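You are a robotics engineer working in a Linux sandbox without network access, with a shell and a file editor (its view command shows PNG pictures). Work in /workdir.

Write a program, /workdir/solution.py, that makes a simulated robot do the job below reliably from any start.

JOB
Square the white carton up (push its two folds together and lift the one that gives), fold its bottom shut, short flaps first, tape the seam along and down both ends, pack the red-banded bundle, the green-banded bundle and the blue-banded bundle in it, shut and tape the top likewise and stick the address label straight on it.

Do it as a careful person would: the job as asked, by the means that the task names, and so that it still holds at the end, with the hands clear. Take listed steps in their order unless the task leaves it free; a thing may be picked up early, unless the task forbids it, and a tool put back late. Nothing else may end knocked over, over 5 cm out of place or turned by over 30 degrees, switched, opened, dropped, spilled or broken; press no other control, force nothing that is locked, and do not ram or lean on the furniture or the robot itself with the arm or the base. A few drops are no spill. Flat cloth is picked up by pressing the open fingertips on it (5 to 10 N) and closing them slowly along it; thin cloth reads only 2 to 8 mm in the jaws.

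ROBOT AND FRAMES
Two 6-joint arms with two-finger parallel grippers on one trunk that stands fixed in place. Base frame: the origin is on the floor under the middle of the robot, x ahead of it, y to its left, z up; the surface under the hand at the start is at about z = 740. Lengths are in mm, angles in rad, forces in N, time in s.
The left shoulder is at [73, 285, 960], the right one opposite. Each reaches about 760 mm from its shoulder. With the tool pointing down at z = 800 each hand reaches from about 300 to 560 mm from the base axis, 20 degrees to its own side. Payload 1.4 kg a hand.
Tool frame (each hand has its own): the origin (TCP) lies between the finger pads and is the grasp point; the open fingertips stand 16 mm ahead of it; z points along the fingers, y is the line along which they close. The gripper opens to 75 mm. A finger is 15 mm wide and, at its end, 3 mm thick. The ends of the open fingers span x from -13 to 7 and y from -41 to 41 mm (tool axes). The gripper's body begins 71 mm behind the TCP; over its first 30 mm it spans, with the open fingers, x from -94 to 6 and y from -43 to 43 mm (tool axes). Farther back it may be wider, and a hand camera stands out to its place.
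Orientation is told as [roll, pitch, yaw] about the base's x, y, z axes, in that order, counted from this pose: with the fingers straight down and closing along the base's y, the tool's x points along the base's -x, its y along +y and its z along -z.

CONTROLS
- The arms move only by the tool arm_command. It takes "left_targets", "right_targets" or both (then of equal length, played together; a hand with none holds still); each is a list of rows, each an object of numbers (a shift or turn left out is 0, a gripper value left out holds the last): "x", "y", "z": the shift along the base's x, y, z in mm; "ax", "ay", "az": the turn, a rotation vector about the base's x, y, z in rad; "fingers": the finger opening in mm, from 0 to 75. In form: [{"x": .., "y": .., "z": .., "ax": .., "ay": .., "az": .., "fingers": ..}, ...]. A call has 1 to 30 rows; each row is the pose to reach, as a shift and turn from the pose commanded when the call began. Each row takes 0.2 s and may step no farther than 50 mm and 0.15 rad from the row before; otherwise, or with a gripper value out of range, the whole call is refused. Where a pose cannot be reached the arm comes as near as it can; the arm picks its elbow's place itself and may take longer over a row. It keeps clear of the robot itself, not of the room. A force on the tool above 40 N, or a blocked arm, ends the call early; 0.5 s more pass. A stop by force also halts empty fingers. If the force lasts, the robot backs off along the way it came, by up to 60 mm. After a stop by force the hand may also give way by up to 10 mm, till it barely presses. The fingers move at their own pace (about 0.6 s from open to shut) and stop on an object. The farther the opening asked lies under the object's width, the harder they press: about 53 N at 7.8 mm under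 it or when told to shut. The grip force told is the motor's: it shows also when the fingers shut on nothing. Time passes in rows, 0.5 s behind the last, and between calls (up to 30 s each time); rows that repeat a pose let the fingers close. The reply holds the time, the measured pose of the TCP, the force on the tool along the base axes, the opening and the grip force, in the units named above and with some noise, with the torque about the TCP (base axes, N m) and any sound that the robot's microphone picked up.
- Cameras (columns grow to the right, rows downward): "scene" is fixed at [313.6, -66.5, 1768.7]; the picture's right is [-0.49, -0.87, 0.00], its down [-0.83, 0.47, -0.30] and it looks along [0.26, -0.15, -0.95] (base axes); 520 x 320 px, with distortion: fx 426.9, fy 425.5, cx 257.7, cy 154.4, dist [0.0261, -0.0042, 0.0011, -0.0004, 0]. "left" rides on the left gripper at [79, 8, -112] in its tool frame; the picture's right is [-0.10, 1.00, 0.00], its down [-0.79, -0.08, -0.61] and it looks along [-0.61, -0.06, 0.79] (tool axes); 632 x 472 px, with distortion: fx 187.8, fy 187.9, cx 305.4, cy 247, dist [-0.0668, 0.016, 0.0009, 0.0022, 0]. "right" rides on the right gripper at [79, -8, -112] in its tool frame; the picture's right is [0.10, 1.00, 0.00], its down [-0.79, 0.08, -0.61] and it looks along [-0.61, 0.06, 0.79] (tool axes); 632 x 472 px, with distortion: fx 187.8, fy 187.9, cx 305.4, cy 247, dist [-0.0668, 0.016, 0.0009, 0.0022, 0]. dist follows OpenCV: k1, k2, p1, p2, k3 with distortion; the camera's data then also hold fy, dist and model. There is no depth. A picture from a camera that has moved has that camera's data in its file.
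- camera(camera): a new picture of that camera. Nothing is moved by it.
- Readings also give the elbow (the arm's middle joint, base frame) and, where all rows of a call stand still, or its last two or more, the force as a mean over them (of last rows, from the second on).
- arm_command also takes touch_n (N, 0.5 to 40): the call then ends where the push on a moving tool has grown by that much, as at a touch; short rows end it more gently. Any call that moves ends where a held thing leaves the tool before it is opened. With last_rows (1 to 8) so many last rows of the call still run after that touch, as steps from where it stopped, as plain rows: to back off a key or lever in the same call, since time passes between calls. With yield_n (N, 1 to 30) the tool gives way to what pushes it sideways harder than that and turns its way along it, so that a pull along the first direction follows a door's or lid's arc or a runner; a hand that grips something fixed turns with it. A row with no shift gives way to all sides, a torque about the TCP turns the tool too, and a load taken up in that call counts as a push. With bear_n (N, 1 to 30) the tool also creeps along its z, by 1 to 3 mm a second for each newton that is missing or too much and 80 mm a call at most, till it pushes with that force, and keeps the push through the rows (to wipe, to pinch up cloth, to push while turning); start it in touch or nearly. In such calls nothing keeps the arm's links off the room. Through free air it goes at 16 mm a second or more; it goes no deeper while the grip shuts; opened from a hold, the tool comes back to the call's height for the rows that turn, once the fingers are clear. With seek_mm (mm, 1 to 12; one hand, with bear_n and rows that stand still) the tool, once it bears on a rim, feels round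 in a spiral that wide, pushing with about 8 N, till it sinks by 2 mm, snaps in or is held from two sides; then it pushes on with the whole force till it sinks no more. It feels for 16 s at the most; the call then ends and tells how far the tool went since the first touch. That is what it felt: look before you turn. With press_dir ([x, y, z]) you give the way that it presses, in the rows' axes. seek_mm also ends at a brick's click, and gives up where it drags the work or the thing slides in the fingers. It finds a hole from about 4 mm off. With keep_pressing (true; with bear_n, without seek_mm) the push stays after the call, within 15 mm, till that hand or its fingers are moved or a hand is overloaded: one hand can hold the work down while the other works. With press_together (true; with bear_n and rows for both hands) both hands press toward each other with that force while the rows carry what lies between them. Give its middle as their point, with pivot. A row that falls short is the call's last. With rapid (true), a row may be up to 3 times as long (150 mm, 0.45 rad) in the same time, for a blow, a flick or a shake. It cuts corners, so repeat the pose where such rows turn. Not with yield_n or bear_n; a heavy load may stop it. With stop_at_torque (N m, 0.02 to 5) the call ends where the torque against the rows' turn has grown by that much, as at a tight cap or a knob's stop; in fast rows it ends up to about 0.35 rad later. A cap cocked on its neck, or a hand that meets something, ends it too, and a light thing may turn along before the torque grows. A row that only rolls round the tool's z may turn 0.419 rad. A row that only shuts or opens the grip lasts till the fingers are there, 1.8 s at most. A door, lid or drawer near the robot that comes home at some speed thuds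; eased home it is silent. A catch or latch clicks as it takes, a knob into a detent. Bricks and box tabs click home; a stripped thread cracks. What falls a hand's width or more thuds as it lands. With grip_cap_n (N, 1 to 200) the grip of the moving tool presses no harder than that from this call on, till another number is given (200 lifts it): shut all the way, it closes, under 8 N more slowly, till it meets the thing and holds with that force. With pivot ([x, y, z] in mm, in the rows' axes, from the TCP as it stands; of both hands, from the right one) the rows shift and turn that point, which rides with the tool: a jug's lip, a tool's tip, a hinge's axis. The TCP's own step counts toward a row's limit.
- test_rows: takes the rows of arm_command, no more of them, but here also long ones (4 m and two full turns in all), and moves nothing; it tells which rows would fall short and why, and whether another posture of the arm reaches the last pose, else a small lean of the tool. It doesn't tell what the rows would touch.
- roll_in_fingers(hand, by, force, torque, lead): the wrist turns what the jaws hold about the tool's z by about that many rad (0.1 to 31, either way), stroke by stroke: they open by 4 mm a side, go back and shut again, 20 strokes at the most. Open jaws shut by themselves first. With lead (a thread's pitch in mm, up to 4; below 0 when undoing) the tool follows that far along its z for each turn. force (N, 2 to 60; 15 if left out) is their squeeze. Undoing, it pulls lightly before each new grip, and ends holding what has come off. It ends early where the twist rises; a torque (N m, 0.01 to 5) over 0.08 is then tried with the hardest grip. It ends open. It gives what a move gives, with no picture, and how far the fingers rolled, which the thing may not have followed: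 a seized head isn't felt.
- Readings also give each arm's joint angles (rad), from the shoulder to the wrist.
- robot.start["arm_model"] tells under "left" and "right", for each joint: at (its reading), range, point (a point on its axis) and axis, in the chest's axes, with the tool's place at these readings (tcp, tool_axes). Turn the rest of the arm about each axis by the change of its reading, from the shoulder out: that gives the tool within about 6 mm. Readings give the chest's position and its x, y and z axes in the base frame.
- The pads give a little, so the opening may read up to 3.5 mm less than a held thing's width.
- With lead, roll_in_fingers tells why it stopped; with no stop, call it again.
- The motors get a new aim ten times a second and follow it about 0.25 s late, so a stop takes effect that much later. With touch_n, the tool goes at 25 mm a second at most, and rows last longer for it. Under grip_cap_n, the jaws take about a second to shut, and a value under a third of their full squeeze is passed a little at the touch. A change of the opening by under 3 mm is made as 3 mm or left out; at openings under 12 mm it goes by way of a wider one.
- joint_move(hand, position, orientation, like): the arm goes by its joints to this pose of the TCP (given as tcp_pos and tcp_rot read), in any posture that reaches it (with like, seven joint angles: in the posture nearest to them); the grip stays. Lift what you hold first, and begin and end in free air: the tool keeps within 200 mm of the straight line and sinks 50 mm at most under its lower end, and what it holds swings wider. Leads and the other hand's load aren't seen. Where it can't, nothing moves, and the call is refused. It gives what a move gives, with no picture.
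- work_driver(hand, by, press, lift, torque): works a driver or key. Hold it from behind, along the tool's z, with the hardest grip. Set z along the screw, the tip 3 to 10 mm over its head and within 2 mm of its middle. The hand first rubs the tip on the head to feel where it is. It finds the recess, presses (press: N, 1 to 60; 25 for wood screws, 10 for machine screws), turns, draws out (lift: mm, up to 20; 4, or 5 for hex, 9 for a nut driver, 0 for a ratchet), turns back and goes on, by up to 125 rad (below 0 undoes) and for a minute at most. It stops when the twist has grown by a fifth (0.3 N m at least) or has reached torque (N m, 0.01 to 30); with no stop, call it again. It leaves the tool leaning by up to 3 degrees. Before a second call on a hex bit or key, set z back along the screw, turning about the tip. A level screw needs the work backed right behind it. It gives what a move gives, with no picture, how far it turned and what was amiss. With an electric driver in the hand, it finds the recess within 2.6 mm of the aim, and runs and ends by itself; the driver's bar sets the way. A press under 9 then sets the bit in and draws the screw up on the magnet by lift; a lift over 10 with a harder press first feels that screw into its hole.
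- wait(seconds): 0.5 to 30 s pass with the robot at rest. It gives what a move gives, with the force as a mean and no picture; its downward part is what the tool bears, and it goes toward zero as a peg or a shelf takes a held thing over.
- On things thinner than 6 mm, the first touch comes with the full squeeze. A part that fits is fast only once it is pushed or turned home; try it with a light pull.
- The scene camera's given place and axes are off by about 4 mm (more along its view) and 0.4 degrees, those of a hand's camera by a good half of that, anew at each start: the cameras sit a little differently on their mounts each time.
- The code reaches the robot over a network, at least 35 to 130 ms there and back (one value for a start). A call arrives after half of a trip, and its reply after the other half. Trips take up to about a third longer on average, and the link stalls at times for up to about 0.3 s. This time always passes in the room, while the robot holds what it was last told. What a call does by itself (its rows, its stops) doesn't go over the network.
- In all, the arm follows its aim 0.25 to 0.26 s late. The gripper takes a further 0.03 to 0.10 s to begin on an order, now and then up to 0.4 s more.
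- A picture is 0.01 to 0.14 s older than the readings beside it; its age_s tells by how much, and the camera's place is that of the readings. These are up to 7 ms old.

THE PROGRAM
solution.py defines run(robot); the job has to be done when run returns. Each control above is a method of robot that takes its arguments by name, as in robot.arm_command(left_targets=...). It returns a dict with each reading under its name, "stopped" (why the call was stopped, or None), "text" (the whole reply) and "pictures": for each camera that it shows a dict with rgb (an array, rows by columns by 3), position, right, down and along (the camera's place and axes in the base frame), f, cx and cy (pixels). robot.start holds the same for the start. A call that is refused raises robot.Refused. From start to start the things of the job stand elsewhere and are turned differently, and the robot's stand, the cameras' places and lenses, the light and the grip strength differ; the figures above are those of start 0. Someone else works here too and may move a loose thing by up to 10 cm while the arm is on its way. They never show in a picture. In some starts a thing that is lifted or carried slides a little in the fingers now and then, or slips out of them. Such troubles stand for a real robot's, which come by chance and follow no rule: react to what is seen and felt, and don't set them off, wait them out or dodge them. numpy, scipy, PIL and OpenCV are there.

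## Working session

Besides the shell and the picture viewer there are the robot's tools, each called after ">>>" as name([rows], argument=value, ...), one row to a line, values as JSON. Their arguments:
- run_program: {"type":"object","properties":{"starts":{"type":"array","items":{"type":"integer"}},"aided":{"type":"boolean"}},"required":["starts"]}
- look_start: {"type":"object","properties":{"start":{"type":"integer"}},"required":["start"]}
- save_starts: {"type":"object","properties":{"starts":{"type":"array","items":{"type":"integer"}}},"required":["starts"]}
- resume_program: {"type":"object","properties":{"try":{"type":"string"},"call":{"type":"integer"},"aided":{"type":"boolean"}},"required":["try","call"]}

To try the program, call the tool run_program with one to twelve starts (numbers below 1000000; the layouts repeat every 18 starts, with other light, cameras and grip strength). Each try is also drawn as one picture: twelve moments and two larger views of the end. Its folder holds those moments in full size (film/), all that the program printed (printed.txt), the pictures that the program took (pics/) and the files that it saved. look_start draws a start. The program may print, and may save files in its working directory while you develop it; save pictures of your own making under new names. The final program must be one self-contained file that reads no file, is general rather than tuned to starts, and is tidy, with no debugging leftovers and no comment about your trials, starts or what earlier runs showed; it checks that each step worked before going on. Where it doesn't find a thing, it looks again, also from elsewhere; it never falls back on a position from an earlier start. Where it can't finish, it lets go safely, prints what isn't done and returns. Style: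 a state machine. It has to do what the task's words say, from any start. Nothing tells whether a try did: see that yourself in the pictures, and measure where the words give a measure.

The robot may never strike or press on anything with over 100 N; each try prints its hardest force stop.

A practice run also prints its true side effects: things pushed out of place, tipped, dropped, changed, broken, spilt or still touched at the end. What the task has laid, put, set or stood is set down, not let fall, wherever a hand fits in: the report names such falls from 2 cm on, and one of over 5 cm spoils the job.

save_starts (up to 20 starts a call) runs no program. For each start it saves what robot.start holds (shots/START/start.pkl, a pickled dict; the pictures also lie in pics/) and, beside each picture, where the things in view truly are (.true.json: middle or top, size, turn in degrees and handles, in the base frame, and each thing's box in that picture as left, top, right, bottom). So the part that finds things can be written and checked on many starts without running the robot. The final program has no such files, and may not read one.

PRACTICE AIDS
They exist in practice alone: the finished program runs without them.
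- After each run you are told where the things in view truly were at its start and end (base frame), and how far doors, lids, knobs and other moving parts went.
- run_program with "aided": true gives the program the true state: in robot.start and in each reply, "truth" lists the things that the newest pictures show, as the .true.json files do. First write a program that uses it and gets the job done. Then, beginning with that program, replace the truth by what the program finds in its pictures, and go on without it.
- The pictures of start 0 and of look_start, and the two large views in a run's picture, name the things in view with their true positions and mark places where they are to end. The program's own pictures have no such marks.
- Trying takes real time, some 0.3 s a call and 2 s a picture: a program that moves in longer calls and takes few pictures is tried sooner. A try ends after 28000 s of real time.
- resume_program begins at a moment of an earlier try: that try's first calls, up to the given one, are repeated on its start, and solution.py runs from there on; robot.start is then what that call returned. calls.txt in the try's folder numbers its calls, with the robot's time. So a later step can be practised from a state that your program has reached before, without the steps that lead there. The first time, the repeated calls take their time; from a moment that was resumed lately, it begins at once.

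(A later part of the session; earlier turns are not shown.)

```bash
cd /workdir && cat src/d_carton.py src/f_job.py src/k_shut.py
```

```text
# ---------------------------------------------------------------- the carton

HALF = np.array([110.0, 75.0, 50.5])    # inner half sizes; x along the seam, z toward the top flaps
BOARD, FLAP = 3.0, 77.0
SIDES = {'left': -X, 'right': X, 'front': -Y, 'back': Y}
SHORT, LONG = ('left', 'right'), ('front', 'back')
TOP, BOTTOM = 1, -1
ON_FLAPS, ON_BOTTOM = TABLE + HALF[2] + FLAP, TABLE + HALF[2] + BOARD    # the height of its middle as it stands


def half_width(side):
    return HALF[1] if side in SHORT else HALF[0]


def cut_edges(width):
    """The three cut edges of both faces of a flap, and the far side of the brown strip on its free edge."""
    rows = []
    for z, face in ((BOARD, Z), (0, -Z)):
        rows += edge((-width, FLAP, z), (width, FLAP, z), Y, face, spacing=7)
        rows += edge((-width, FLAP, z), (width, FLAP, z), -face, Y, face, spacing=10)
        for s in (1, -1):
            rows += edge((s * width, 0, z), (s * width, FLAP, z), s * X, face, spacing=7)
    return Outline(whiteness, rows)


CUT_EDGES = {side: cut_edges(half_width(side) - 2.4) for side in SIDES}
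CREASES = {(side, s): Outline(whiteness, edge((-half_width(side), s, BOARD), (half_width(side), s, BOARD), s * Y,
                                              spacing=7)) for side in SIDES for s in (1, -1)}
CORNERS = {(side, s): Outline(whiteness, edge((s * (half_width(side) + 1), -48, BOARD),
                                              (s * (half_width(side) + 1), 48, BOARD), s * X, spacing=7))
           for side in SIDES for s in (1, -1)}


class Carton:
    """The opened carton: its pose, how far it is out of square, and how far each flap is folded in."""

    def __init__(self, pose, skew=0.0, angles=None):
        self.pose, self.skew = pose, skew
        self.angles = {(side, end): 0.0 for side in SIDES for end in (TOP, BOTTOM)} | (angles or {})

    @property
    def taped(self):
        return self.angles['front', BOTTOM] > 1

    @property
    def lid(self):
        """The frame in the middle of the opening at its top, under the long flaps when they are shut."""
        return self.pose @ Pose(HALF[2] * Z)

    def at(self, pose):
        return Carton(pose, self.skew, self.angles)

    def folded(self, angles):
        return Carton(self.pose, self.skew, self.angles | angles)

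    def righted(self):
        """The standing carton with its sides and ends renamed, so that its top is up and its left is to the left."""
        carton = self
        for axis, wrong in ((X, self.pose.R[2, 2] < 0), (Z, self.pose.R[1, 0] > 0)):
            if wrong:
                R = about(axis, math.pi)
                names = {side: max(SIDES, key=lambda other: SIDES[other] @ R @ SIDES[side]) for side in SIDES}
                angles = {(names[side], end * round(R[2, 2])): angle for (side, end), angle in carton.angles.items()}
                carton = Carton(carton.pose @ Pose(R=R), carton.skew * R[2, 2], angles)
        return carton

    def wall(self, side, end=TOP):
        """The frame in the middle of a wall's inner face: y toward one end, z outward."""
        n, leaning = SIDES[side], about(Z, self.skew) @ SIDES[side]
        middle, out = (n * HALF[0], leaning) if side in SHORT else (leaning * HALF[1], n)
        return self.pose @ Pose(middle, axes(out, y=end * Z))

    def flap(self, side, end, angle=None):
        """The frame in the middle of a flap's crease: y toward its free edge, z out of its outer face."""
        angle = self.angles[side, end] if angle is None else angle
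        return self.wall(side, end) @ Pose([0, 46.5 if side in SHORT else 50.5, 0], about(X, -angle))

    def blocks(self):
        parts = {}
        for side in SIDES:
            width = half_width(side)
            parts[f'carton {side} wall'] = block(self.wall(side), (-width, -50.5, 0), (width, 50.5, BOARD))
            for end in (TOP, BOTTOM):
                parts[f'carton {side} flap {end}'] = block(self.flap(side, end), (3 - width, 0, 0),
                                                           (width - 3, FLAP, BOARD))
        return parts

    def balls(self):
        spots = [part.pose.at(grid(span(part.half[0] - 4, 40), span(part.half[1] - 4, 40), [0]))
                 for part in self.blocks().values()]
        return np.insert(np.vstack(spots), 3, 5, 1)

    def outline(self, without=()):
        """The edges at which the white board may stand out from what lies behind it."""
        walls, parts = {side: self.wall(side) for side in SIDES}, []
        for side, wall in walls.items():
            for s in (1, -1):
                neighbour = max(walls.values(), key=lambda other: s * other.R[:, 2] @ wall.R[:, 0])
                parts.append(CORNERS[side, s].at(wall).beside(neighbour.R[:, 2]))
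            for end in (end for end in (TOP, BOTTOM) if (side, end) not in without):
                flap = self.flap(side, end)
                parts += [CUT_EDGES[side].at(flap), CREASES[side, -1].at(flap).beside(wall.R[:, 2]),
                          CREASES[side, 1].at(self.flap(side, end, 0)).beside(flap.R[:, 2])]
        return Outline(whiteness, np.vstack([part.rows for part in parts]))


def flap_angle(shot, carton, side, angles):
    """The one of some angles at which the edges of a top flap show best; the nearer to its last, the better."""
    walls, edges = [part for name, part in carton.blocks().items() if f'{side} flap {TOP}' not in name], CUT_EDGES[side]
    flaps = carton.flap(side, TOP, angles)
    inner, outer = (shot.colour_at(whiteness, flaps.at(edges.points + gap * edges.out), walls) for gap in (-2.5, 2.5))
    shown = edges.faces(flaps.inverse().at(shot.camera().p))
    scores = np.nansum(np.clip(inner - outer, -0.4, 0.7) * shown, -1)
    return angles[(scores - 3 * np.abs(angles - carton.angles[side, TOP])).argmax()]


def fit_carton(shots, carton, loose, rise=0.01, blocks=()):
    def model(x):
        angles = {(side, TOP): carton.angles[side, TOP] + change * DEG for side, change in zip(SIDES, x[5:])}
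        return Carton(slid(carton.pose, x[:3]) + x[3] * Z, carton.skew + x[4] * DEG, carton.angles | angles)

    spread = [8, 8, 3, rise, 0.01 if carton.taped else 1.5] + [4 if side in loose else 0.7 for side in SIDES]
    x, doubt, part = fit(shots, lambda x: model(x).outline(), spread, (*carton.blocks().values(), *blocks), (5, 3, 2, 2))
    return model(x), part * (doubt[:3].max() < 1.5 + rise / 3)


def locate_carton(shot, carton, reach, loose, rise=0.01, blocks=()):
    """Seeks the carton near where it was; loose gives the range of angles of those top flaps that have moved.

    Gives the carton and how much of it was found, 0 if too little.
    """
    found = []
    for skew in carton.skew + span(0 if max(carton.angles.values()) > 0.5 or reach < 35 else 12, 4) * DEG:
        firm = Carton(Pose(), skew, carton.angles).outline([(side, TOP) for side in loose])
        points, eye = carton.pose.at(firm.points), shot.camera().p
        firm = firm[~np.any([part.hides(eye, points) for part in (*carton.blocks().values(), *blocks)], 0)]
        pose = search([shot], firm, carton.pose, reach, reach / 4, min(reach / 3, 10), 12 / reach ** 2)
        guess = Carton(pose, skew, carton.angles)
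        found.append(fit_carton([shot], guess, loose, rise, blocks))
        for side, ends in loose.items():
            guess = guess.folded({(side, TOP): flap_angle(shot, guess, side, np.arange(*ends, 1.5) * DEG)})
            if abs(guess.angles[side, TOP] - carton.angles[side, TOP]) > 3 * DEG:
                found.append(fit_carton([shot], guess, loose, rise, blocks))
    return max(found, key=lambda one: one[1])


# ---------------------------------------------------------------- the robot at its job

class Job(Body):
    """The robot, with what it knows of the things of its job."""

    def __init__(self, robot):
        super().__init__(robot)
        self.table = self.flat = self.carton = self.gun = self.gun_home = self.gun_hold = self.label = None
        self.bundles = {}

    def note_bundle(self, colour, pose):
        self.bundles[colour], self.things['bundle ' + colour] = pose, bundle_block(pose)

    def note_gun(self, pose):
        self.gun = pose
        self.things |= gun_blocks(pose)

    def note_label(self, pose):
        self.label, self.things['label feeder'] = pose, block(pose, (-60, -33, -75), (60, 85, 3))

    def note_flat(self, pose):
        self.flat, self.things['carton'] = pose, block(pose, (-185, -127, 0), (185, 127, 12))

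    def note_carton(self, carton):
        self.carton = carton
        self.things |= carton.blocks()

    def forget(self, name):
        self.things = {other: thing for other, thing in self.things.items() if not other.startswith(name)}

    def table_room(self, points, ignore, overhang=10):
        """How far sets of points keep from the things on the table and, less strictly, from its edges."""
        least = np.minimum((self.table.local(points)[..., :2] + [0, overhang]).min(-1), SHELF.distance(points))
        for name, thing in self.things.items():
            if not name.startswith(ignore):
                least = np.minimum(least, thing.distance(points))
        return least.min(-1)

    def rest(self, arm):
        """Draws an arm back over its own base."""
        pose = arm.tool([0.25 if arm is self.left else -0.55, -0.25, 1.45, 1.35, math.pi / 2, 0])
        if max(np.multiply(arm.aim.pose.gap(pose), (1, 100))) > 25:
            self.travel(arm, pose)

    def make_way(self, arm, postures):
        """Draws an arm back, clear of some postures that the other is about to take."""
        q = grid(np.arange(-0.9, 0.31, 0.15), (-0.25, -0.5), (1.45, 1.75), [1.35], [math.pi / 2], [0])
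        room = np.minimum(self.clearance(arm, q, other_q=postures), 45)
        self.travel(arm, arm.tool(q[(room - 5 * norm(q - arm.q)).argmax()]))

    def shot(self, arm):
        picture = self.note(self.robot.camera(camera=arm.name))['pictures'][arm.name]
        arm.mount = mount_of(arm, picture)
        return Shot(self, arm, picture)

    def in_view(self, arm, poses, points):
        """The part of some points that a hand's camera would see, for an array of tool poses."""
        cameras = poses @ arm.mount
        eyes = cameras.p[:, None]
        rays, length = unit(points - eyes), norm(points - eyes)
        local = rays @ cameras.R
        seen = (np.abs(local[..., :2]) < [1.45, 1.15] * local[..., 2:]).all(-1)
        for one in self.arms:
            centres, radii = one.balls(one.reach(poses)[0] if one is arm else one.q)
            apart = norm(centres - eyes)[:, None]
            behind = rays @ np.swapaxes(centres - eyes, -1, -2) > np.sqrt(np.abs(apart ** 2 - (radii + 6) ** 2))
            seen &= ~(behind & (apart > radii + 26) & (apart < length[..., None] + radii)).any(-1)
        for thing in (SHELF, *self.things.values()):
            seen &= ~thing.hides(eyes, points)
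        return seen.mean(-1)

    def viewpoints(self, arm, points, distances, heights=(0.55, 1.0), count=6000):
        """Free tool poses that look at some points from a range of distances and of heights (sines).

        Gives them with their fitness and the part of the points in view.
        """
        turns = Rotation.from_quat(self.random.normal(size=(count, 4))).as_matrix()
        sights = (turns @ unit([-0.15, 0, 1] + self.random.normal(0, (0.1, 0.25, 0), (count, 3)))[..., None])[..., 0]
        eyes = points.mean(0) - self.random.uniform(*distances, (count, 1)) * sights
        poses = Pose(eyes - turns @ arm.mount.p, turns)
        poses = poses[(heights[0] < -sights[:, 2]) & (-sights[:, 2] < heights[1]) & (arm.reach(poses)[1] > 0.1)]
        fitness = self.rate(arm, poses)
        if not (fitness > 0.6).any():
            raise Failed(f'the {arm.name} arm finds no place to look from')
        return poses[fitness > 0.6], fitness[fitness > 0.6], self.in_view(arm, poses[fitness > 0.6], points)

    def look_from(self, arm, points, distances=(200, 330), heights=(0.6, 1.0), afresh=False):
        """Takes a picture of some points from a good place, near to where the arm is or (afresh) unlike it."""
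        poses, fitness, part = self.viewpoints(arm, points, distances, heights)
        effort = np.abs(arm.reach(poses)[0] - arm.q).max(-1)
        self.travel(arm, poses[(part + 0.3 * fitness - (-0.1 if afresh else 0.12) * effort).argmax()])
        return self.shot(arm)

    def nearer_arm(self, point):
        return self.left if point[1] > 0 else self.right


# ---------------------------------------------------------------- folding the flaps shut

HEEL_TIP, HEEL_WAY = np.array([-12.0, 0, 15]), unit([81.0, 0, 80])      # the ridge behind the shut fingers
SPRUNG = 47 * DEG                                                       # where a flap rests that has been shut
PADDLE = np.array([-40, 65.0, -58])                                     # on the broad back of an open finger
SHORT_STROKE = [(12, 17, 35, 7.5), (25, 15, 35, 8), (40, 12, 35, 7.5), (55, 8, 35, 7), (70, 2, 30, 6.5),
                (85, -6, 25, 6.5), (96, -14, 20, 7), (104, -21, 18, 7),
                (104, -21, 18, 7)]                                      # the flap's angle, the heel's slope and overlap, the force
LONG_STROKE = [(12, 12, 9.5), (25, 10, 10.5), (37, 8, 11), (50, 6, 11.5), (60, 4, 10.5), (72, 2, 9.5), (83, 0, 9),
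               (90, 0, 10)]                                             # the flap's angle, the paddle's roll, the force


def heel_step(spot, way, slope, back, push, yaw=0, roll=0):
    """The heel on a spot, some way back from the fingertips, which point along a way and rise by a slope."""
    ahead = about(Z, yaw * DEG) @ way * math.cos(slope * DEG) + Z * math.sin(slope * DEG)
    R = axes(ahead, x=Z) @ about(Z, roll * DEG) @ axes(HEEL_WAY, x=X).T
    point = HEEL_TIP - back * HEEL_WAY - Y * np.sign(R[2, 1]) * (3 + 0.22 * back) * min(1, abs(roll) / 15)
    return Step(placed(spot, R, point), push, 0, point)


def short_stroke(carton, side, yaw=0, roll=0, shift=0):
    """The heel bears on the free edge of a short flap, and slides it in and down from where it stands."""
    way, now = -carton.wall(side).R[:, 2], carton.angles[side, TOP] / DEG
    stages = [stage for stage in SHORT_STROKE if stage[0] > now + 8]
    stages = [(now, stages[0][1], 35, force) for force in (3, 6.5)] + stages
    return [heel_step(carton.flap(side, TOP, angle * DEG).at([shift, FLAP, BOARD]) - 8 * Z * (angle < 90), way, slope,
                      back, force * (0.15 * way * (angle < 80) - Z), yaw, roll) for angle, slope, back, force in stages]


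def long_step(carton, side, angle, roll, force):
    """The left paddle bears on the left end of a long flap's free edge."""
    along, inward = carton.pose.R[:, 0], -carton.wall(side).R[:, 2]
    R = axes(along - 0.14 * Z, y=-Z) @ about(Z, -SIDES[side][1] * roll * DEG)
    spot = carton.flap(side, TOP, angle * DEG).at([0, FLAP, BOARD]) - 90 * along
    return Step(placed(spot, R, PADDLE), force * (0.12 * inward - Z), 75, PADDLE)


def long_stroke(carton, side):
    """The paddle slides a long flap in and down from where it stands."""
    now = carton.angles[side, TOP] / DEG
    stages = [stage for stage in LONG_STROKE if stage[0] > min(now, 70) + 6]
    return [long_step(carton, side, *stage) for stage in [(now, stages[0][1], force) for force in (3, 7)] + stages]


def bridge_step(carton, height, force, back=0, aside=0):
    """The right heel across the free edges of both short flaps."""
    return heel_step(carton.lid.at([back - 3, 25 + aside, height]), -carton.pose.R[:, 0], 0, 59, -force * Z, 0, -8)


def latch_step(carton, height, force):
    """The right fingertips on the folded front flap."""
    return heel_step(carton.lid.at([65, -32, height]), -carton.pose.R[:, 0], -14, 0, -force * Z, 0, -8)


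def bear(job, arm, steps, settled=3):
    """Goes through steps that press down, harder where the tool lags behind and less hard where it runs ahead."""
    extra = 0.0
    for number, step in enumerate(steps):
        for _ in range(3):
            job.follow({arm: [Step(step.pose, step.push - extra * Z, step.fingers, step.point)]}, 60)
            if number > 2 and number % 2: job.trace(number, round(extra, 1))
            behind = lag(arm)[2] * (number >= settled)
            extra = np.clip(extra + 0.12 * behind, -1, 3.5)
            if behind < 9:
                break


def fold_short(job):
    """Breaks the creases of the short flaps, so that they stay half folded."""
    carton = job.carton
    side = next((side for side in SHORT if carton.angles[side, TOP] < 49 * DEG), None)
    if not side:
        return fold_long
    arm, options = job.left if side == 'left' else job.right, grid(span(30, 10), span(45, 15), span(25, 25))
    poses = stack([stack([step.pose for step in short_stroke(carton, side, *one)[1::2]]) for one in options])
    score = np.minimum(job.rate(arm, poses, opening=0, ignore=('arm', 'carton')),
                       hand_room(carton, poses, 0, ('carton ' + side,)) / 15).min(1)
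    chosen = options[(score - np.abs(options) @ [1 / 200, 1 / 300, 1 / 300]).argmax()]
    job.rest(job.other(arm))
    carton = hover(job, arm, lambda seen: short_stroke(seen, side, *chosen)[0].pose + 28 * Z, 0)
    steps = short_stroke(carton, side, *chosen)
    bear(job, arm, steps)
    job.follow({arm: [Step(steps[-4].pose), Step(steps[-5].pose + 55 * Z)]}, 80)
    job.note_carton(job.carton.folded({(side, TOP): 55 * DEG}))
    job.rest(job.left)
    find_carton(job, {side: (-6, 80)})
    return fold_short if side == 'left' else line_up


def fold_down(job, side, upto=90):
    """Brings the left hand over a long flap and folds it. Gives the steps beyond an angle, which are left out."""
    eye = job.right if side == 'front' else job.left
    steps = long_stroke(hover(job, job.left, lambda seen: long_stroke(seen, side)[0].pose + 25 * Z, 75, eye), side)
    later = sum(stage[0] > upto for stage in LONG_STROKE)
    bear(job, job.left, steps[:len(steps) - later])
    return steps[len(steps) - later:]


def fold_long(job):
    """Holds the short flaps down and folds the long ones over them; the left hand stays to keep all shut."""
    left, right = job.arms
    if max(job.carton.angles[side, TOP] for side in LONG) < 20 * DEG:
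        carton = hover(job, right, lambda seen: bridge_step(seen, 85, 0).pose, 0)
        bear(job, right, [bridge_step(carton, *mark) for mark in ((45, 1), (30, 4, -7), (15, 7, -13), (0, 11, -15))])
        if lag(right)[2] > 10:
            raise Failed('the short flaps do not go down')
        job.note_carton(job.carton.folded({(side, TOP): 95 * DEG for side in SHORT}))
        steps = fold_down(job, 'front', 50)
        job.follow({right: [bridge_step(carton, *mark) for mark in ((8, 0, -10), (45, 0, 25, 8), (100, 0, 80, 10))]}, 80)
        bear(job, left, steps, 0)
    else:
        fold_down(job, 'front')
    job.note_carton(job.carton.folded({(side, TOP): math.pi / 2 for side in (*SHORT, 'front')}))
    carton = hover(job, right, lambda seen: latch_step(seen, 30, 0).pose, 0)
    bear(job, right, [latch_step(carton, 4, force) for force in (3, 11)])
    job.follow({left: [Step(left.true_pose()), Step(left.true_pose() + 100 * Z)]}, 100)
    fold_down(job, 'back')
    job.move(left, left.aim.pose, push=-12 * Z, point=PADDLE)
    job.follow({right: [latch_step(carton, height, 0) for height in (4, 50)]}, 80)
    shut = {(side, TOP): math.pi / 2 for side in SIDES}
    job.note_carton(job.carton.folded(shut))
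    carton = find_carton(job, guesses=[shut] + [shut | {(side, TOP): SPRUNG} for side in LONG])
    job.trace('shut')
    if abs(lag(left)[2]) > 12 or min(carton.angles[side, TOP] for side in LONG) < 80 * DEG:
        raise Failed('the long flaps are not held shut')
    return take_gun
```

```bash
cd /workdir && cat src/j_stand.py src/l_gun.py
```

```text
# ---------------------------------------------------------------- standing the carton up

def carton_corners(carton):
    return np.vstack([carton.flap(side, end).at(grid((-half_width(side), half_width(side)), (0, FLAP), [0]))
                      for side, end in carton.angles])


def sight_carton(job, shot, reach, loose=(), rise=0.01, guesses=({},)):
    """The carton as it shows in a picture, or None. Guesses hold angles of its flaps, the likeliest first."""
    others = [thing for name, thing in job.things.items() if not name.startswith(('carton', 'wall'))]
    fits = [locate_carton(shot, job.carton.folded(angles), reach, dict(loose), rise, others) for angles in guesses]
    found, part = max(fits, key=lambda one: one[1] + 0.08 * (one is fits[0]))
    if part < 0.38:
        return None
    job.note_carton(found.at(found.pose + (job.carton.pose.p - found.pose.p) * Z))
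    return found


def find_carton(job, loose=(), guesses=({},)):
    """Looks for the carton from one place above it after another, till two pictures agree."""
    seen, reach = {}, 45
    for number in range(6):
        corners = carton_corners(job.carton)
        corners = corners[corners[:, 2] > corners[:, 2].max() - 85]
        shot = job.look_from(job.right, corners, (210, 340), (0.65, 1), number > 0)
        found = sight_carton(job, shot, reach, loose, guesses=guesses)
        for earlier, other in seen.items() if found else ():
            if norm(carton_corners(found) - carton_corners(other)).max() < 14:
                both = (fit_carton([earlier, shot], one, loose) for one in (found, other))
                job.note_carton(max(both, key=lambda one: one[1])[0])
                return job.carton
        seen, reach = (seen | {shot: found}, 45) if found else (seen, 130)
    raise Failed('the carton is not to be seen')


def glance(job, arm):
    """The carton as an arm sees it from where it stands, so that the arm's errors there drop out."""
    return sight_carton(job, job.shot(arm), 30, rise=4) or job.carton


def hover(job, arm, pose, fingers, eye=None):
    """Brings a hand to a pose that is given by a function of the carton, and gives the carton as seen then."""
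    job.travel(arm, pose(job.carton), fingers)
    carton = glance(job, eye or arm)
    job.move(arm, pose(carton))
    job.settle(arm, 1.5)
    return carton


def hand_room(carton, poses, opening, ignore=()):
    """How far the hand keeps from the carton at each of the tool poses."""
    balls = hand_balls(opening)
    centres = poses.at(balls[:, :3])
    return np.min([(part.distance(centres) - balls[:, 3]).min(-1) for name, part in carton.blocks().items()
                   if not name.startswith(ignore)], 0)


def pinches(carton, end):
    """Tool poses, in the carton's frame, that take one of the flaps at one of its ends by the free edge."""
    turns = np.concatenate([about(Z, span(72, 8) * DEG) @ axes(-Y, y=s * Z) for s in (1, -1)])
    return join(*(carton.at(Pose()).flap(side, end) @ placed([x, FLAP - 10, BOARD / 2], turns, [-3, 0, 4])
                  for side in SIDES for x in span(half_width(side) - 21, 18)))


def plan_carry(job, carton, end, goals, worth):
    """The score, the arm, the pinch at one end and the goal that serve best to carry the carton."""
    grips, options = pinches(carton, end), []
    room = np.minimum(hand_room(carton.at(Pose()), grips, 24) / 10, 1 - 0.2 * (np.abs(grips.p[:, 0]) > 95))
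    grips, room = grips[room > 0.25], room[room > 0.25]
    for arm in job.arms:
        ease = dict(opening=24, touching=True, ignore=('arm', 'carton'))
        first = np.min([room] + [job.rate(arm, carton.pose @ grips @ Pose(-back * Z), **ease) for back in (0, 40)], 0)
        among = np.argsort(-first)[:120]
        ends = goals[:, None] @ grips[among]
        last = np.minimum(np.minimum(arm.reach(ends)[1], arm.reach(ends + 40 * Z)[1]) / 0.25, 1)
        score = np.minimum(last, first[among])
        score = np.where(score > 0.25, score + 0.2 * (last + first[among]) + worth[:, None], -9)
        i, j = np.unravel_index(np.argsort(-score, axis=None)[:80], score.shape)
        score = np.where(job.rate(arm, ends[i, j], **ease) > 0.4, score[i, j], -9)
        options.append((score.max(), arm, grips[among[j[score.argmax()]]], goals[i[score.argmax()]]))
    return max(options, key=lambda option: option[0])


def carry_carton(job, arm, grip, goal):
    """Takes the carton by a flap and stands it at a goal."""
    back = Pose(-40 * Z)
    job.rest(job.other(arm))
    pose = hover(job, arm, lambda seen: seen.pose @ grip @ back, 30).pose @ grip
    job.move(arm, pose, speed=50)
    job.settle(arm, 2.5, 1)
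    job.trace('at the flap')
    if not 1 < job.grip(arm, 0) < 5:
        job.move(arm, pose @ back, 30)
        raise Failed("the carton's flap was not gripped")
    carton = job.carton
    job.forget('carton')
    arm.hold(grip, carton.at(Pose()).balls(), 0.9)
    job.shift(arm, 30 * Z, speed=60)
    job.trace('lifted')
    job.travel(arm, goal @ grip + 30 * Z, pace=0.7)
    job.settle(arm, 3, 1)
    job.trace('carried')
    job.move(arm, goal @ grip, speed=40)
    job.move(arm, goal @ grip, push=-1.5 * Z, speed=40)
    job.trace('down')
    job.grip(arm, 30)
    job.note_carton(carton.at(goal).righted())
    job.move(arm, goal @ grip @ back, speed=60)
    job.trace('let go')


def plan_swivel(job, goal):
    """The score of turning the lying carton clockwise to a goal, and the poses of both tools.

    One hand pushes on the edge of its near upper flap, the other on the far one.
    """
    own, tools = job.carton.at(Pose()), {}
    path = stack([job.carton.pose.toward(goal, part) for part in np.linspace(0, 1, 5)])
    scores = [job.table_room(path[1:].at(own.balls()[:, :3]), ('carton',), 140).min() / 25]
    slants = grid(span(20, 10), span(40, 10), (0, 180))
    turns = about(X, slants[:, 0] * DEG) @ about(Y, slants[:, 1] * DEG) @ about(Z, slants[:, 2] * DEG) @ READ_UPRIGHT
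    for arm, end in ((job.left, BOTTOM), (job.right, TOP)):
        flap = own.flap('front', end)
        pushes = flap @ placed([-70 * arm.side * flap.R[0, 0], FLAP + 9, 0], turns, -6 * Z)
        away = Pose(flap.R @ [0, 15, 0]) @ pushes
        poses = join(path[:1, None] @ away + 45 * Z, path[:1, None] @ away, path[:, None] @ pushes,
                     path[-1:, None] @ away, path[-1:, None] @ away + 45 * Z)
        score = job.rate(arm, poses, opening=0, ignore=('arm', 'carton')).min(0) - np.abs(slants) @ [0.008, 0.004, 0]
        tools[arm] = poses[:, score.argmax()]
        scores.append(score.max())
    return min(scores), tools


def swivel(job, goal, tools):
    for arm in job.arms:
        job.travel(arm, tools[arm][0], 0)
    job.follow({arm: [Step(pose) for pose in tools[arm][1:]] for arm in job.arms}, 60)
    job.note_carton(job.carton.at(goal))
    job.trace('swivelled')


def stand_up(job):
    """Stands the carton on its top flaps; first it is turned, if no hand gets at a bottom flap."""
    job.rest(job.left)
    carton = find_carton(job)
    if abs(carton.skew) > 25 * DEG:
        raise Failed('the carton has not stayed open')
    changes = grid(span(60, 30), span(60, 30), np.arange(-48, 100, 12))
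    goals = slid(work_place(job, ON_FLAPS), changes)
    room = job.table_room(goals.at(grid((-113, 0, 113), (-78, 0, 78), [-120])), ('carton',), 35)
    worth = np.tile(np.minimum(room / 15, 1) - np.abs(changes) @ [0.001, 0.001, 0.002] - 1, 2)
    goals = join(*(goals @ Pose(R=about(axis, math.pi)) for axis in (X, Y)))
    score, *plan = plan_carry(job, carton, BOTTOM, goals, worth)
    options = []
    for angle, drift in grid((25, 35, 45, 55), (-1, 0, 1)) if score < 0.8 else ():
        goal = slid(carton.pose, (0, 0, -angle)) + about(Z, -angle / 2 * DEG) @ carton.pose.R[:, 2] * angle * drift
        ease, tools = plan_swivel(job, goal)
        if ease > 0.2:
            later = plan_carry(job, carton.at(slid(goal, (-12, 0, 6))), BOTTOM, goals, worth)[0]
            options.append((min(later, 0.4 + ease) - angle / 200, goal, tools))
    best = max(options, key=lambda option: option[0], default=(-9,))
    job.trace('stand', round(score, 2), round(best[0], 2))
    if max(score, best[0]) < -1:
        raise Failed('the carton cannot be stood up')
    if best[0] > score + 0.2:
        swivel(job, *best[1:])
        return stand_up
    carry_carton(job, *plan)
    return line_up


def line_up(job):
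    """Sets the standing carton where both hands can work at its top."""
    job.rest(job.left)
    carton = find_carton(job)
    work = work_place(job, carton.pose.p[2])
    if work_scores(job, stack([carton.pose]))[0] > min(0.5, 0.7 * work_scores(job, stack([work]))[0]):
        return fold_short
    score, *plan = plan_carry(job, carton, TOP, stack([work, slid(work, (0, 0, 180))]), np.zeros(2))
    if score < 0:
        raise Failed('the carton cannot be set in place')
    carry_carton(job, *plan)
    return line_up


# ---------------------------------------------------------------- handling the tape gun

GUN_MIDDLE = Pose([-31.4, -6.2, 0])
GUN_BALLS = np.array([(*about(Z, k * 60 * DEG) @ (26 * X), 30) for k in range(6)]
                     + [(110, -62, z, 13) for z in (-16, 0, 16)] + [(70, -35, z, 18) for z in (-12, 12)]
                     + [(x, -24, 0, 16) for x in range(-70, -181, -22)])
WORKING_GRIPS = grid((-80, -88), (-6, -3, 0, 4), (0, -10, 10), [0])
OTHER_GRIPS = grid((-80, -92, -105, -120, -140, -165), span(40, 10), (0, -10, 10, -20, 20, -30, 30), (0, 180))


def gun_grip(x=-86, tilt=0, roll=0, spin=0):
    """A grip of the gun's handle from its upper side; without spin, the camera is toward the hub."""
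    R = about(X, roll * DEG) @ about(Y, -tilt * DEG) @ axes(-Z, x=X) @ about(Z, spin * DEG)
    return Pose([x, -24, 0], R) @ Pose(4 * Z)


def gun_scores(job, poses, grips):
    """Scores grips of the gun where it lies, and the way down to them."""
    options = dict(opening=50, load=NO_LOAD, touching=True, ignore=('arm', 'gun'))
    return np.minimum(*(job.rate(job.right, poses @ grips + height * Z, **options) for height in (0, 50)))


def grip_worth(job, rows):
    """Scores rows of gun_grip's arguments for taking the gun up; the nearer to square and to the hub, the better."""
    grips, balls = stack([gun_grip(*row) for row in rows]), hand_balls(50)
    centres = grips.at(balls[:, :3])
    room = (np.maximum(norm(centres[..., :2]) - 56, centres[..., 2] - 28) - balls[:, 3]).min(-1)    # to the roll
    score = np.minimum(np.minimum(gun_scores(job, job.gun, grips), room / 6), 0.8)
    return np.where(score > 0.1, score - np.abs(rows - [-84, -2, 0, 0]) @ [1 / 250, 1 / 200, 1 / 60, 0], -9)


def gun_places(job):
    """Free places for the gun round its home, and how far each is from it; 1 is out of place."""
    changes = grid(span(132, 12), span(132, 12), np.arange(-24, 85, 6))
    places = slid(job.gun_home @ GUN_MIDDLE, changes) @ GUN_MIDDLE.inverse()
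    cost = np.maximum(norm(changes[:, :2]) / 50, np.abs(changes[:, 2]) / 30) + norm(changes) / 1000
    points, home = places.at(GUN_BALLS[:, :3]), job.gun_home.at(GUN_BALLS[:, :3])
    beyond = job.table.local(points)[..., 0].max(-1) - job.table.local(home)[:, 0].max()
    room = job.table_room(points[:, :11], ('gun',))
    free = (room > min(25, room[cost.argmin()] - 3)) & (beyond < 25)
    return places[free], cost[free]


def find_gun(job):
    """Looks for the gun where it was last, and then all over the table. Its home moves with it."""
    last = job.gun
    shot = job.look_from(job.right, last.at(GUN.points[::4]), (220, 330), (0.75, 1))
    pose, part = locate([shot], GUN, last, 125, 45, 12)
    if part < 0.45:
        pose, part = locate(overview(job), GUN, flat_pose(250, -500, 0, GUN_HEIGHT), (320, 300), 180, 14)
    if part < 0.4:
        raise Failed('the tape gun is lost')
    job.note_gun(pose)
    if not job.gun_home or last.gap(pose)[0] > 25:
        job.gun_home = pose @ last.inverse() @ (job.gun_home or last)


def check_hold(job):
    """Sees how the gun lies in the hand."""
    arm, hold = job.right, job.gun_hold
    arm.hold(hold, weight=4)
    shot, pose = job.shot(arm), arm.true_pose() @ hold.inverse()
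    for reach in (8, 20):
        changes = grid(span(reach, 2), [0], span(reach, 4), [0], [0], [0])
        first = pose.nudged(changes[support([shot], GUN, pose @ Pose(changes[:, :3]), 2.5).argmax()])
        x, _, part = fit([shot], lambda x: GUN.at(first @ hold.nudged(x) @ hold.inverse()), (6, 1, 3, 0.5, 5, 0.7),
                         radii=(10, 6, 3, 2))
        if part > 0.4:
            job.gun_hold = (first @ hold.nudged(x) @ hold.inverse()).inverse() @ arm.true_pose()
            break
    arm.hold(job.gun_hold, GUN_BALLS, 4)
    job.trace('hold', round(part, 2), job.gun_hold.p, turn_of(job.gun_hold.R @ hold.R.T) / DEG)


def pick_gun(job, x, tilt, roll, spin):
    arm, planned, grip = job.right, job.gun, gun_grip(x, tilt, roll, spin)
    job.travel(arm, planned @ grip + 55 * Z, 50)
    pose, part = locate([job.shot(arm)], GUN, planned, 30, 10, 6, rise=5)
    if part < 0.35 or arm.reach(pose @ grip)[1] < -0.02:
        raise Failed('the tape gun is not where it was')
    job.move(arm, pose @ grip + 35 * Z)
    job.settle(arm, 1.5)
    job.move(arm, pose @ grip, speed=60)
    job.settle(arm, 2)
    if arm.true_pose().p[2] > arm.aim.pose.p[2] + 5 or not 17 < job.grip(arm, 0) < 29:
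        job.grip(arm, 50)
        job.shift(arm, 55 * Z)
        raise Failed('the tape gun was not gripped')
    job.forget('gun')
    job.gun_hold = gun_grip(x, tilt, 0, spin)
    arm.hold(job.gun_hold, GUN_BALLS, 4)
    job.shift(arm, 25 * Z, speed=50)
    check_hold(job)


def lay_gun(job, goal):
    """Lays the gun down till the table bears it, and lets go."""
    arm = job.right
    job.travel(arm, goal @ job.gun_hold + 25 * Z, margin=12, pace=0.7)
    check_hold(job)
    pose = goal @ job.gun_hold
    job.move(arm, pose + 15 * Z)
    job.settle(arm, 3, 2)
    job.move(arm, pose, speed=40)
    job.move(arm, pose, push=-4.5 * Z, speed=40)
    job.grip(arm, 50)
    job.note_gun(goal)
    job.gun_hold = None
    job.move(arm, pose + 55 * Z, speed=80)


def nearest_place(job, places, cost, hold):
    """The place of least cost at which the gun can be laid down with a hold, and that cost."""
    among = np.flatnonzero(job.right.reach(places @ hold)[1] > 0.04)
    among = among[np.argsort(cost[among])[:150]]
    score = gun_scores(job, places[among], hold)
    total = np.where(score > 0.25, cost[among] + 0.3 * np.maximum(0.8 - score, 0), 9)
    return (places[among[total.argmin()]], total.min()) if len(among) else (None, 9)


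def move_gun(job, places, cost):
    """Takes the gun with any grip that serves, and lays it at the best of some places."""
    worth, options = grip_worth(job, OTHER_GRIPS), []
    for number in np.argsort(-worth)[:40]:
        if worth[number] > -9:
            goal, price = nearest_place(job, places, cost, gun_grip(*OTHER_GRIPS[number] * [1, 1, 0, 1]))
            options.append((price - worth[number], goal, OTHER_GRIPS[number]))
    price, goal, row = min(options, key=lambda option: option[0], default=(9, None, None))
    job.trace('move gun', round(price, 2), row)
    if price > 5:
        raise Failed('the hand does not get at the tape gun')
    pick_gun(job, *row)
    lay_gun(job, goal)


def take_gun(job):
    """Takes the gun for taping; first it is turned, if the wrist does not reach round to that grip."""
    find_gun(job)
    worth = grip_worth(job, WORKING_GRIPS)
    if worth.max() > 0.1:
        pick_gun(job, *WORKING_GRIPS[worth.argmax()])
        return tape
    places, cost = gun_places(job)
    among = np.flatnonzero(job.right.reach(places @ gun_grip(tilt=-2))[1] > 0.16)
    among = among[np.argsort(cost[among])[:300]]
    among = among[gun_scores(job, places[among], gun_grip(tilt=-2)) > 0.8]
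    move_gun(job, places[among], cost[among])
    return take_gun


def put_gun_down(job):
    goal, price = nearest_place(job, *gun_places(job), job.gun_hold)
    if price > 5:
        raise Failed('there is no place for the tape gun')
    lay_gun(job, goal)
    return check_tape


def return_gun(job):
    """Sees to it that the gun lies as it was found."""
    find_gun(job)
    shift, angle = (job.gun @ GUN_MIDDLE).gap(job.gun_home @ GUN_MIDDLE)
    if shift < 38 and angle < 24 * DEG:
        return take_label
    move_gun(job, *gun_places(job))
    return return_gun
```

```bash
cd /workdir && cat src/m_flip.py src/n_pack.py src/dbg.py mk.sh go.sh p.sh
```

```text
# ---------------------------------------------------------------- turning the carton over

SPREAD = 40.0


def rolling_path(carton, goal, angle):
    """The carton's poses as it is lifted, rolled about its length by an angle, and set down at a goal."""
    corners, end = carton_corners(carton.at(Pose())), goal @ Pose(R=about(X, -angle))
    parts = np.r_[0, np.linspace(0, 1, round(abs(angle) / (15 * DEG)) + 1), 1]
    poses = stack([carton.pose.toward(end, part) @ Pose(R=about(X, part * angle)) for part in parts])
    lift = np.r_[0, np.full(len(parts) - 2, 20), 0]
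    return poses + (TABLE + lift - poses.at(corners)[..., 2].min(-1))[:, None] * Z


def plan_roll(job, carton, goal, angle):
    """The score of a roll, the carton's path, and the poses of both tools along it.

    The spread left fingertips bear on the left wall and turn it; the right ones serve as a pivot.
    """
    path, own, ease = rolling_path(carton, goal, angle), carton.at(Pose()), dict(ignore=('arm', 'carton'))
    height, leans, options = own.balls()[:, 2].mean(), span(30, 7.5) * DEG, []
    for roll in np.arange(0, 360, 15) * DEG:
        turns = about(Z, roll) @ READ_UPRIGHT @ about(Y, leans)
        grips = own.wall('left') @ placed([0, height, BOARD] + 9 * np.abs(np.sin(leans))[:, None] * Z, turns, TIP - 3 * X)
        scores = job.rate(job.left, path[:, None] @ grips, opening=SPREAD, **ease) - np.abs(leans) / 3
        if scores.max(1).min() > 0:
            chosen, score = job.sequence(scores, grips.R, 2.0)
            options.append((score, path @ grips[chosen]))
    if not options:
        return -9, path, None
    score, left = max(options, key=lambda option: option[0])
    along = path.R[len(path.p) // 2, :, 0]
    turns = TURNS[TURNS[:, :, 2] @ along < -0.75]
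    right = placed((path @ own.wall('right')).at([0, height, BOARD + 2])[:, None], turns, TIP)
    scores = np.minimum(job.rate(job.right, right, opening=0, **ease),
                        hand_room(own, Pose(10 * X) @ path.inverse()[:, None] @ right, 0) / 8).min(0)
    best = (scores - 2 * np.maximum(0.87 + turns[:, :, 2] @ along, 0)).argmax()
    room = min((thing.distance(path.at(own.balls()[:, :3])).min() for name, thing in job.things.items()
                if not name.startswith('carton')))
    return min(score, scores[best], room / 25), path, {job.left: left, job.right: right[:, best]}


def roll_carton(job, goal, angles):
    """Takes the carton between both hands, rolls it over about its length and sets it down near a goal."""
    plans = [plan_roll(job, job.carton, goal, angle) for angle in angles]
    for change in grid((-20, 20), (0, 30), (0, 6)):
        if max(plan[0] for plan in plans) < 0.45:
            plans += [plan_roll(job, job.carton, slid(goal, change), angle) for angle in angles]
    score, path, tools = max(plans, key=lambda plan: plan[0])
    job.trace('roll', [round(plan[0], 2) for plan in plans])
    if score < 0.05:
        raise Failed('the hands cannot turn the carton over here')
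    inward = {arm: arm.side * path.R[:, :, 0] for arm in tools}
    fingers = {job.left: SPREAD, job.right: 0}
    for arm in (job.right, job.left):
        job.travel(arm, tools[arm][0] + -25 * inward[arm][0], fingers[arm])
        job.settle(arm, 2)

    def hold(stages, force, gap=0, down=0):
        job.follow({arm: [Step(tools[arm][k] + -gap * inward[arm][k], force * inward[arm][k] - down * Z)
                          for k in stages] for arm in tools}, 70 if len(stages) > 1 else 40)
        job.trace(stages[-1], force)

    hold([0], 0, 2)
    hold([0], 3)
    for arm in tools:
        tools[arm] += np.clip(lag(arm) @ inward[arm][0], -10, 10) * inward[arm]
    hold([0], 6.5)
    apart, last = norm(job.left.true_pose().at(TIP) - job.right.true_pose().at(TIP)), len(path.p) - 1
    for stage in range(1, last, 2):
        hold([stage, min(stage + 1, last - 1)], 6.5)
        if norm(job.left.true_pose().at(TIP) - job.right.true_pose().at(TIP)) < apart - 25:
            raise Failed('the carton has slipped from between the hands')
    hold([last], 6.5, down=1)
    hold([last], 0)
    hold([last], 0, 35)
    job.note_carton(job.carton.at(path[last]).righted())


# ---------------------------------------------------------------- packing

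FLOOR = Pose((2 * BOARD - HALF[2]) * Z, about(Z, math.pi))      # in the carton's frame, x to its left


def packing_path(place):
    """A bundle's poses on its way into the carton: to the left end, to the right end, or on top of those two."""
    stages = [(30, 186, 16), (32, 150, 11), (40, 100, 7)]
    stages += [[(50, 45, 6), (54, 3, 6)], [(50, 50, 6), (50, 3, 6)], [(34, 65, 6), (30, 37, 6)]][place]
    return stack([FLOOR @ Pose([(1, -1, 1)[place] * x, -10, z], about(X, -roll * DEG)) for x, z, roll in stages])


def packing_grip(place):
    return PACK_GRIPS[int(place != 1)]


import pickle, time, os, base64, zlib
np.set_printoptions(precision=2, suppress=True, linewidth=200)
TRUTH, BASE, STATE, DRY = {}, 0, None, 'DRY' in os.environ
def keep(name, what):
    with open(name, 'ab') as f: pickle.dump(what, f)
_note = Body.note
def note(self, reply):
    self.reply = reply; self.calls = getattr(self, 'calls', BASE - 1) + 1
    keep('log.pkl', {k: v for k, v in reply.items() if k not in ('pictures', 'arm_model')})
    for t in reply.get('truth') or []: TRUTH[t['name']] = t
    if reply.get('stopped'): print("STOP", self.calls, reply['stopped'][:150])
    for k in reply:
        if 'out of reach' in k: print("SHORT", self.calls, k[:5], reply[k])
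    if reply.get('sound') or 'sound' in reply.get('text', ''): print("SOUND", self.calls, [l for l in reply['text'].split('\n') if 'sound' in l])
    return _note(self, reply)
Body.note = note
def plain(o, top=False):
    if isinstance(o, Arm) and not top: return ('@arm', o.name)
    if isinstance(o, (Body, np.random.Generator, Shot)) and not top: return ('@body',)
    if callable(o): return ('@f', o.__name__)
    if type(o).__name__ in globals() and hasattr(o, '__dict__') and isinstance(globals()[type(o).__name__], type):
        return ('@', type(o).__name__, {k: plain(v) for k, v in o.__dict__.items() if k not in ('robot', 'reply', 'random', 'calls')})
    if isinstance(o, dict): return ('@d', [(plain(k), plain(v)) for k, v in o.items()])
    if isinstance(o, list): return [plain(v) for v in o]
    if isinstance(o, tuple): return ('@t', [plain(v) for v in o])
    return o
def unplain(o, b):
    if isinstance(o, list): return [unplain(v, b) for v in o]
    if not isinstance(o, tuple): return o
    if o[0] == '@arm': return getattr(b, o[1])
    if o[0] == '@body': return None
    if o[0] == '@f': return globals()[o[1]]
    if o[0] == '@t': return tuple(unplain(v, b) for v in o[1])
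    if o[0] == '@d': return {unplain(k, b): unplain(v, b) for k, v in o[1]}
    c = globals()[o[1]]; x = c.__new__(c); x.__dict__.update({k: unplain(v, b) for k, v in o[2].items()}); return x
def frozen(b): return dict(arms=[plain(a, True) for a in b.arms], job=plain(b, True), truth=dict(TRUTH))
def thaw(b, s):
    for a, d in zip(b.arms, s['arms']): a.__dict__.update(unplain(d, b).__dict__)
    b.__dict__.update(unplain(s['job'], b).__dict__); TRUTH.update({**s['truth'], **TRUTH})
def dump(b, tag=None): keep('state.pkl', (b.calls, tag, pickle.dumps(frozen(b))))
def restore(b):
    thaw(b, pickle.loads(zlib.decompress(base64.b64decode(STATE))))
    if DRY: b.robot.P = {a.name: (a.sent.p, a.sent.R) for a in b.arms}
_shot = Job.shot
def shot_(self, arm):
    s = _shot(self, arm); s.call = self.calls; s.truth = {t['name']: t for t in self.reply.get('truth') or []}
    pic = {k: v for k, v in self.reply['pictures'][arm.name].items() if k != 'rgb'}
    keep('shots.pkl', (self.calls, arm.name, pic, frozen(self), s.truth)); return s
Job.shot = shot_
def true_flat(T=None):
    T = T or TRUTH; lw, bw = T['white carton left wall'], T['white carton back wall']
    x = unit((np.array(bw['pivot']) - lw['pivot']) * [1, 1, 0]); c = np.array(bw['pivot']) - 185.3 * x
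    return flat_pose(c[0], c[1], math.atan2(x[1], x[0]))
def true_pose_of(name, T=None):
    t = (T or TRUTH)[name]; return flat_pose(*t['centre'][:2], t['yaw'] * DEG)
def off(A, B, turn_=360):
    return '(%.0f %.0f %.1f)' % (*(A.p - B.p)[:2], ((yaw_of(A) - yaw_of(B)) / DEG + turn_ / 2) % turn_ - turn_ / 2)
def why(b, arm, pose, **kw):
    q, room = arm.reach(pose); out = {'room': round(float(room), 2)}
    names = list(b.things) + ['arm']
    for n in names:
        c = float(b.clearance(arm, q, ignore=tuple(m for m in names if m != n), touching=True, **kw))
        base = float(b.clearance(arm, q, ignore=tuple(names), touching=True, **kw))
        if c < base - 1e-6 and c < 20: out[n] = round(c)
    out['base'] = round(base); print('why', arm.name, out, np.round(q, 2))
def true_box(T):
    """The carton as the truth has it, upright, or None"""
    K = Carton(Pose()); A, B = [], []
    th = [t['now'] if 'back' not in n else 180 - t['now'] for U in (T, TRUTH) for n, t in U.items() if 'wall' in n and 'now' in t]
    if not th: return None
    K.skew = (90 - th[0]) * DEG
    for side in SIDES:
        ts = {'front': 'back', 'back': 'front'}.get(side, side); t = T.get(f'white carton {ts} wall')
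        if t: A.append(K.wall(side).at([0, 0, 1.5])); B.append(t['centre'])
        for end, e in ((1, 'top'), (-1, 'bottom')):
            n = f'white carton {ts} {e} flap'; t = T.get(n) or TRUTH.get(n)
            if t: K.angles[side, end] = t['now'] * DEG
            if n in T: A.append(K.flap(side, end).at([0, 38.5, 1.5])); B.append(t['centre'])
    if len(A) < 3: return None
    A, B = np.array(A), np.array(B); R = Rotation.align_vectors(B - B.mean(0), A - A.mean(0))[0].as_matrix()
    K.pose = Pose(B.mean(0) - R @ A.mean(0), R); fit_ = np.abs(K.pose.at(A) - B).max()
    if abs(R[2, 2]) > 0.7: K = K.righted()
    K.fit = fit_; K.n = len(A); return K
def box_text(K):
    if K is None: return 'no box'
    P = K.pose; fl = ' '.join(f"{s[0].upper()}{a / DEG:.0f}" for (s, e), a in K.angles.items() if e > 0) + ''.join(f" {s[0]}{a / DEG:.0f}" for (s, e), a in K.angles.items() if e < 0 and 3 < abs(a / DEG) < 86)
    return f"{np.round(P.p)} yaw {yaw_of(P) / DEG:.0f} {'' if P.R[2, 2] > 0.9995 else np.round(P.R[2], 2)} th {90 - K.skew / DEG:.0f} {fl}" + (f" fit {K.fit:.0f}" if getattr(K, 'fit', 0) > 4 else '')
def kdiff(K, T):
    if T is None: return '?'
    d = K.pose.p - T.pose.p
    return f"({d[0]:.0f} {d[1]:.0f} {d[2]:.0f} y{wrap(yaw_of(K.pose) - yaw_of(T.pose)) / DEG:.1f} s{(K.skew - T.skew) / DEG:.0f} " + ' '.join(f'{(K.angles[s, 1] - T.angles[s, 1]) / DEG:.0f}' for s in SIDES) + ')'
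def now(b): return {t['name']: t for t in b.reply.get('truth') or []}
def show_box(b, tag=''): print(f"[{b.calls}] {tag} {box_text(true_box(now(b)))}")
def brief(b, arm, F=None, point=TIP):
    F = F or Pose(); p = arm.true_pose()
    print(f"   {arm.name[0]} {np.round(F.local(p.at(point)))} off{np.round((p.at(point) - arm.aim.pose.at(point)) @ F.R)} F{np.round(-arm.force @ F.R)}")
UNTIL = ()
def enter(job, state):
    dump(job, state.__name__); print(f'[{job.calls}] ->', state.__name__, f"t={job.reply.get('t', 0):.0f} real={time.time() - T0:.0f}")
    try: return None if state.__name__ in UNTIL else state(job)
    except Failed:
        import traceback; print('  at:', ' < '.join(f'{t.name}:{(t.line or "")[:50]}' for t in traceback.extract_tb(__import__('sys').exc_info()[2])[1:3])); raise
T0 = time.time()
def resumed(robot):
    job = Job(robot)
    if STATE: restore(job)
    for a in job.arms: a.__dict__.setdefault('held', 0.0)
    return job
def traced(name, text):
    f = globals()[name]
    def g(*a, **k):
        r = f(*a, **k); print('  ', name, text(r, *a, **k)); return r
    g.__name__ = name; globals()[name] = g
def bundle_off(c, P): return 'None' if not P else off(P, true_pose_of(c + '-banded bundle'), 180) if c + '-banded bundle' in TRUTH else '?'
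if DRY:
    def locate_bundle(shots, colour, pose, reach, **k): return pose
    def locate(shots, outline, pose, *a, **k): return pose, 1.0
    def locate_carton(shot, carton, *a, **k): return carton, 1.0
    def fit_carton(shot, carton, *a, **k): return carton, 1.0
def trace(self, *tag):
    K = true_box(now(self)); R = (K or Carton(Pose())).pose.R
    print(f"   [{self.calls}]", *tag, '|', box_text(K), '|', *[a.name[0] + ','.join(f'{v:.0f}' for v in lag(a) @ R) for a in self.arms])
Job.trace = trace
def run(robot):
    job = resumed(robot)
    try: main(job)
    finally: dump(job, 'end'); print('end', job.calls); print(' ' * 2500)
if DRY:
    _tp = Arm.true_pose
    Arm.true_pose = lambda self, bent=None, errors=None: self.aim.pose if bent is None and self.aim else _tp(self, bent, errors)
PATIENCE = 1
#!/bin/bash
python3 /workdir/mk.py "$@"
#!/bin/bash
# go.sh eN.py RUN CALL : build and dry-run
cd /workdir; ./mk.sh $1 $2 $3 && timeout 550 python3 dry.py $2 $3 2>&1 | cut -c1-180 | grep -v '^ *$' | tail -${4:-12}
#!/bin/bash
# p.sh RUN [lines] [width]: the tails of what the tries of a run printed
for d in $(ls -d /workdir/runs/$1* | sort -V); do echo "== $(basename $d)"; grep -v '^ *$' $d/printed.txt | sed "s,  *, ,g" | cut -c1-${3:-230} | tail -${2:-6}; done
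```

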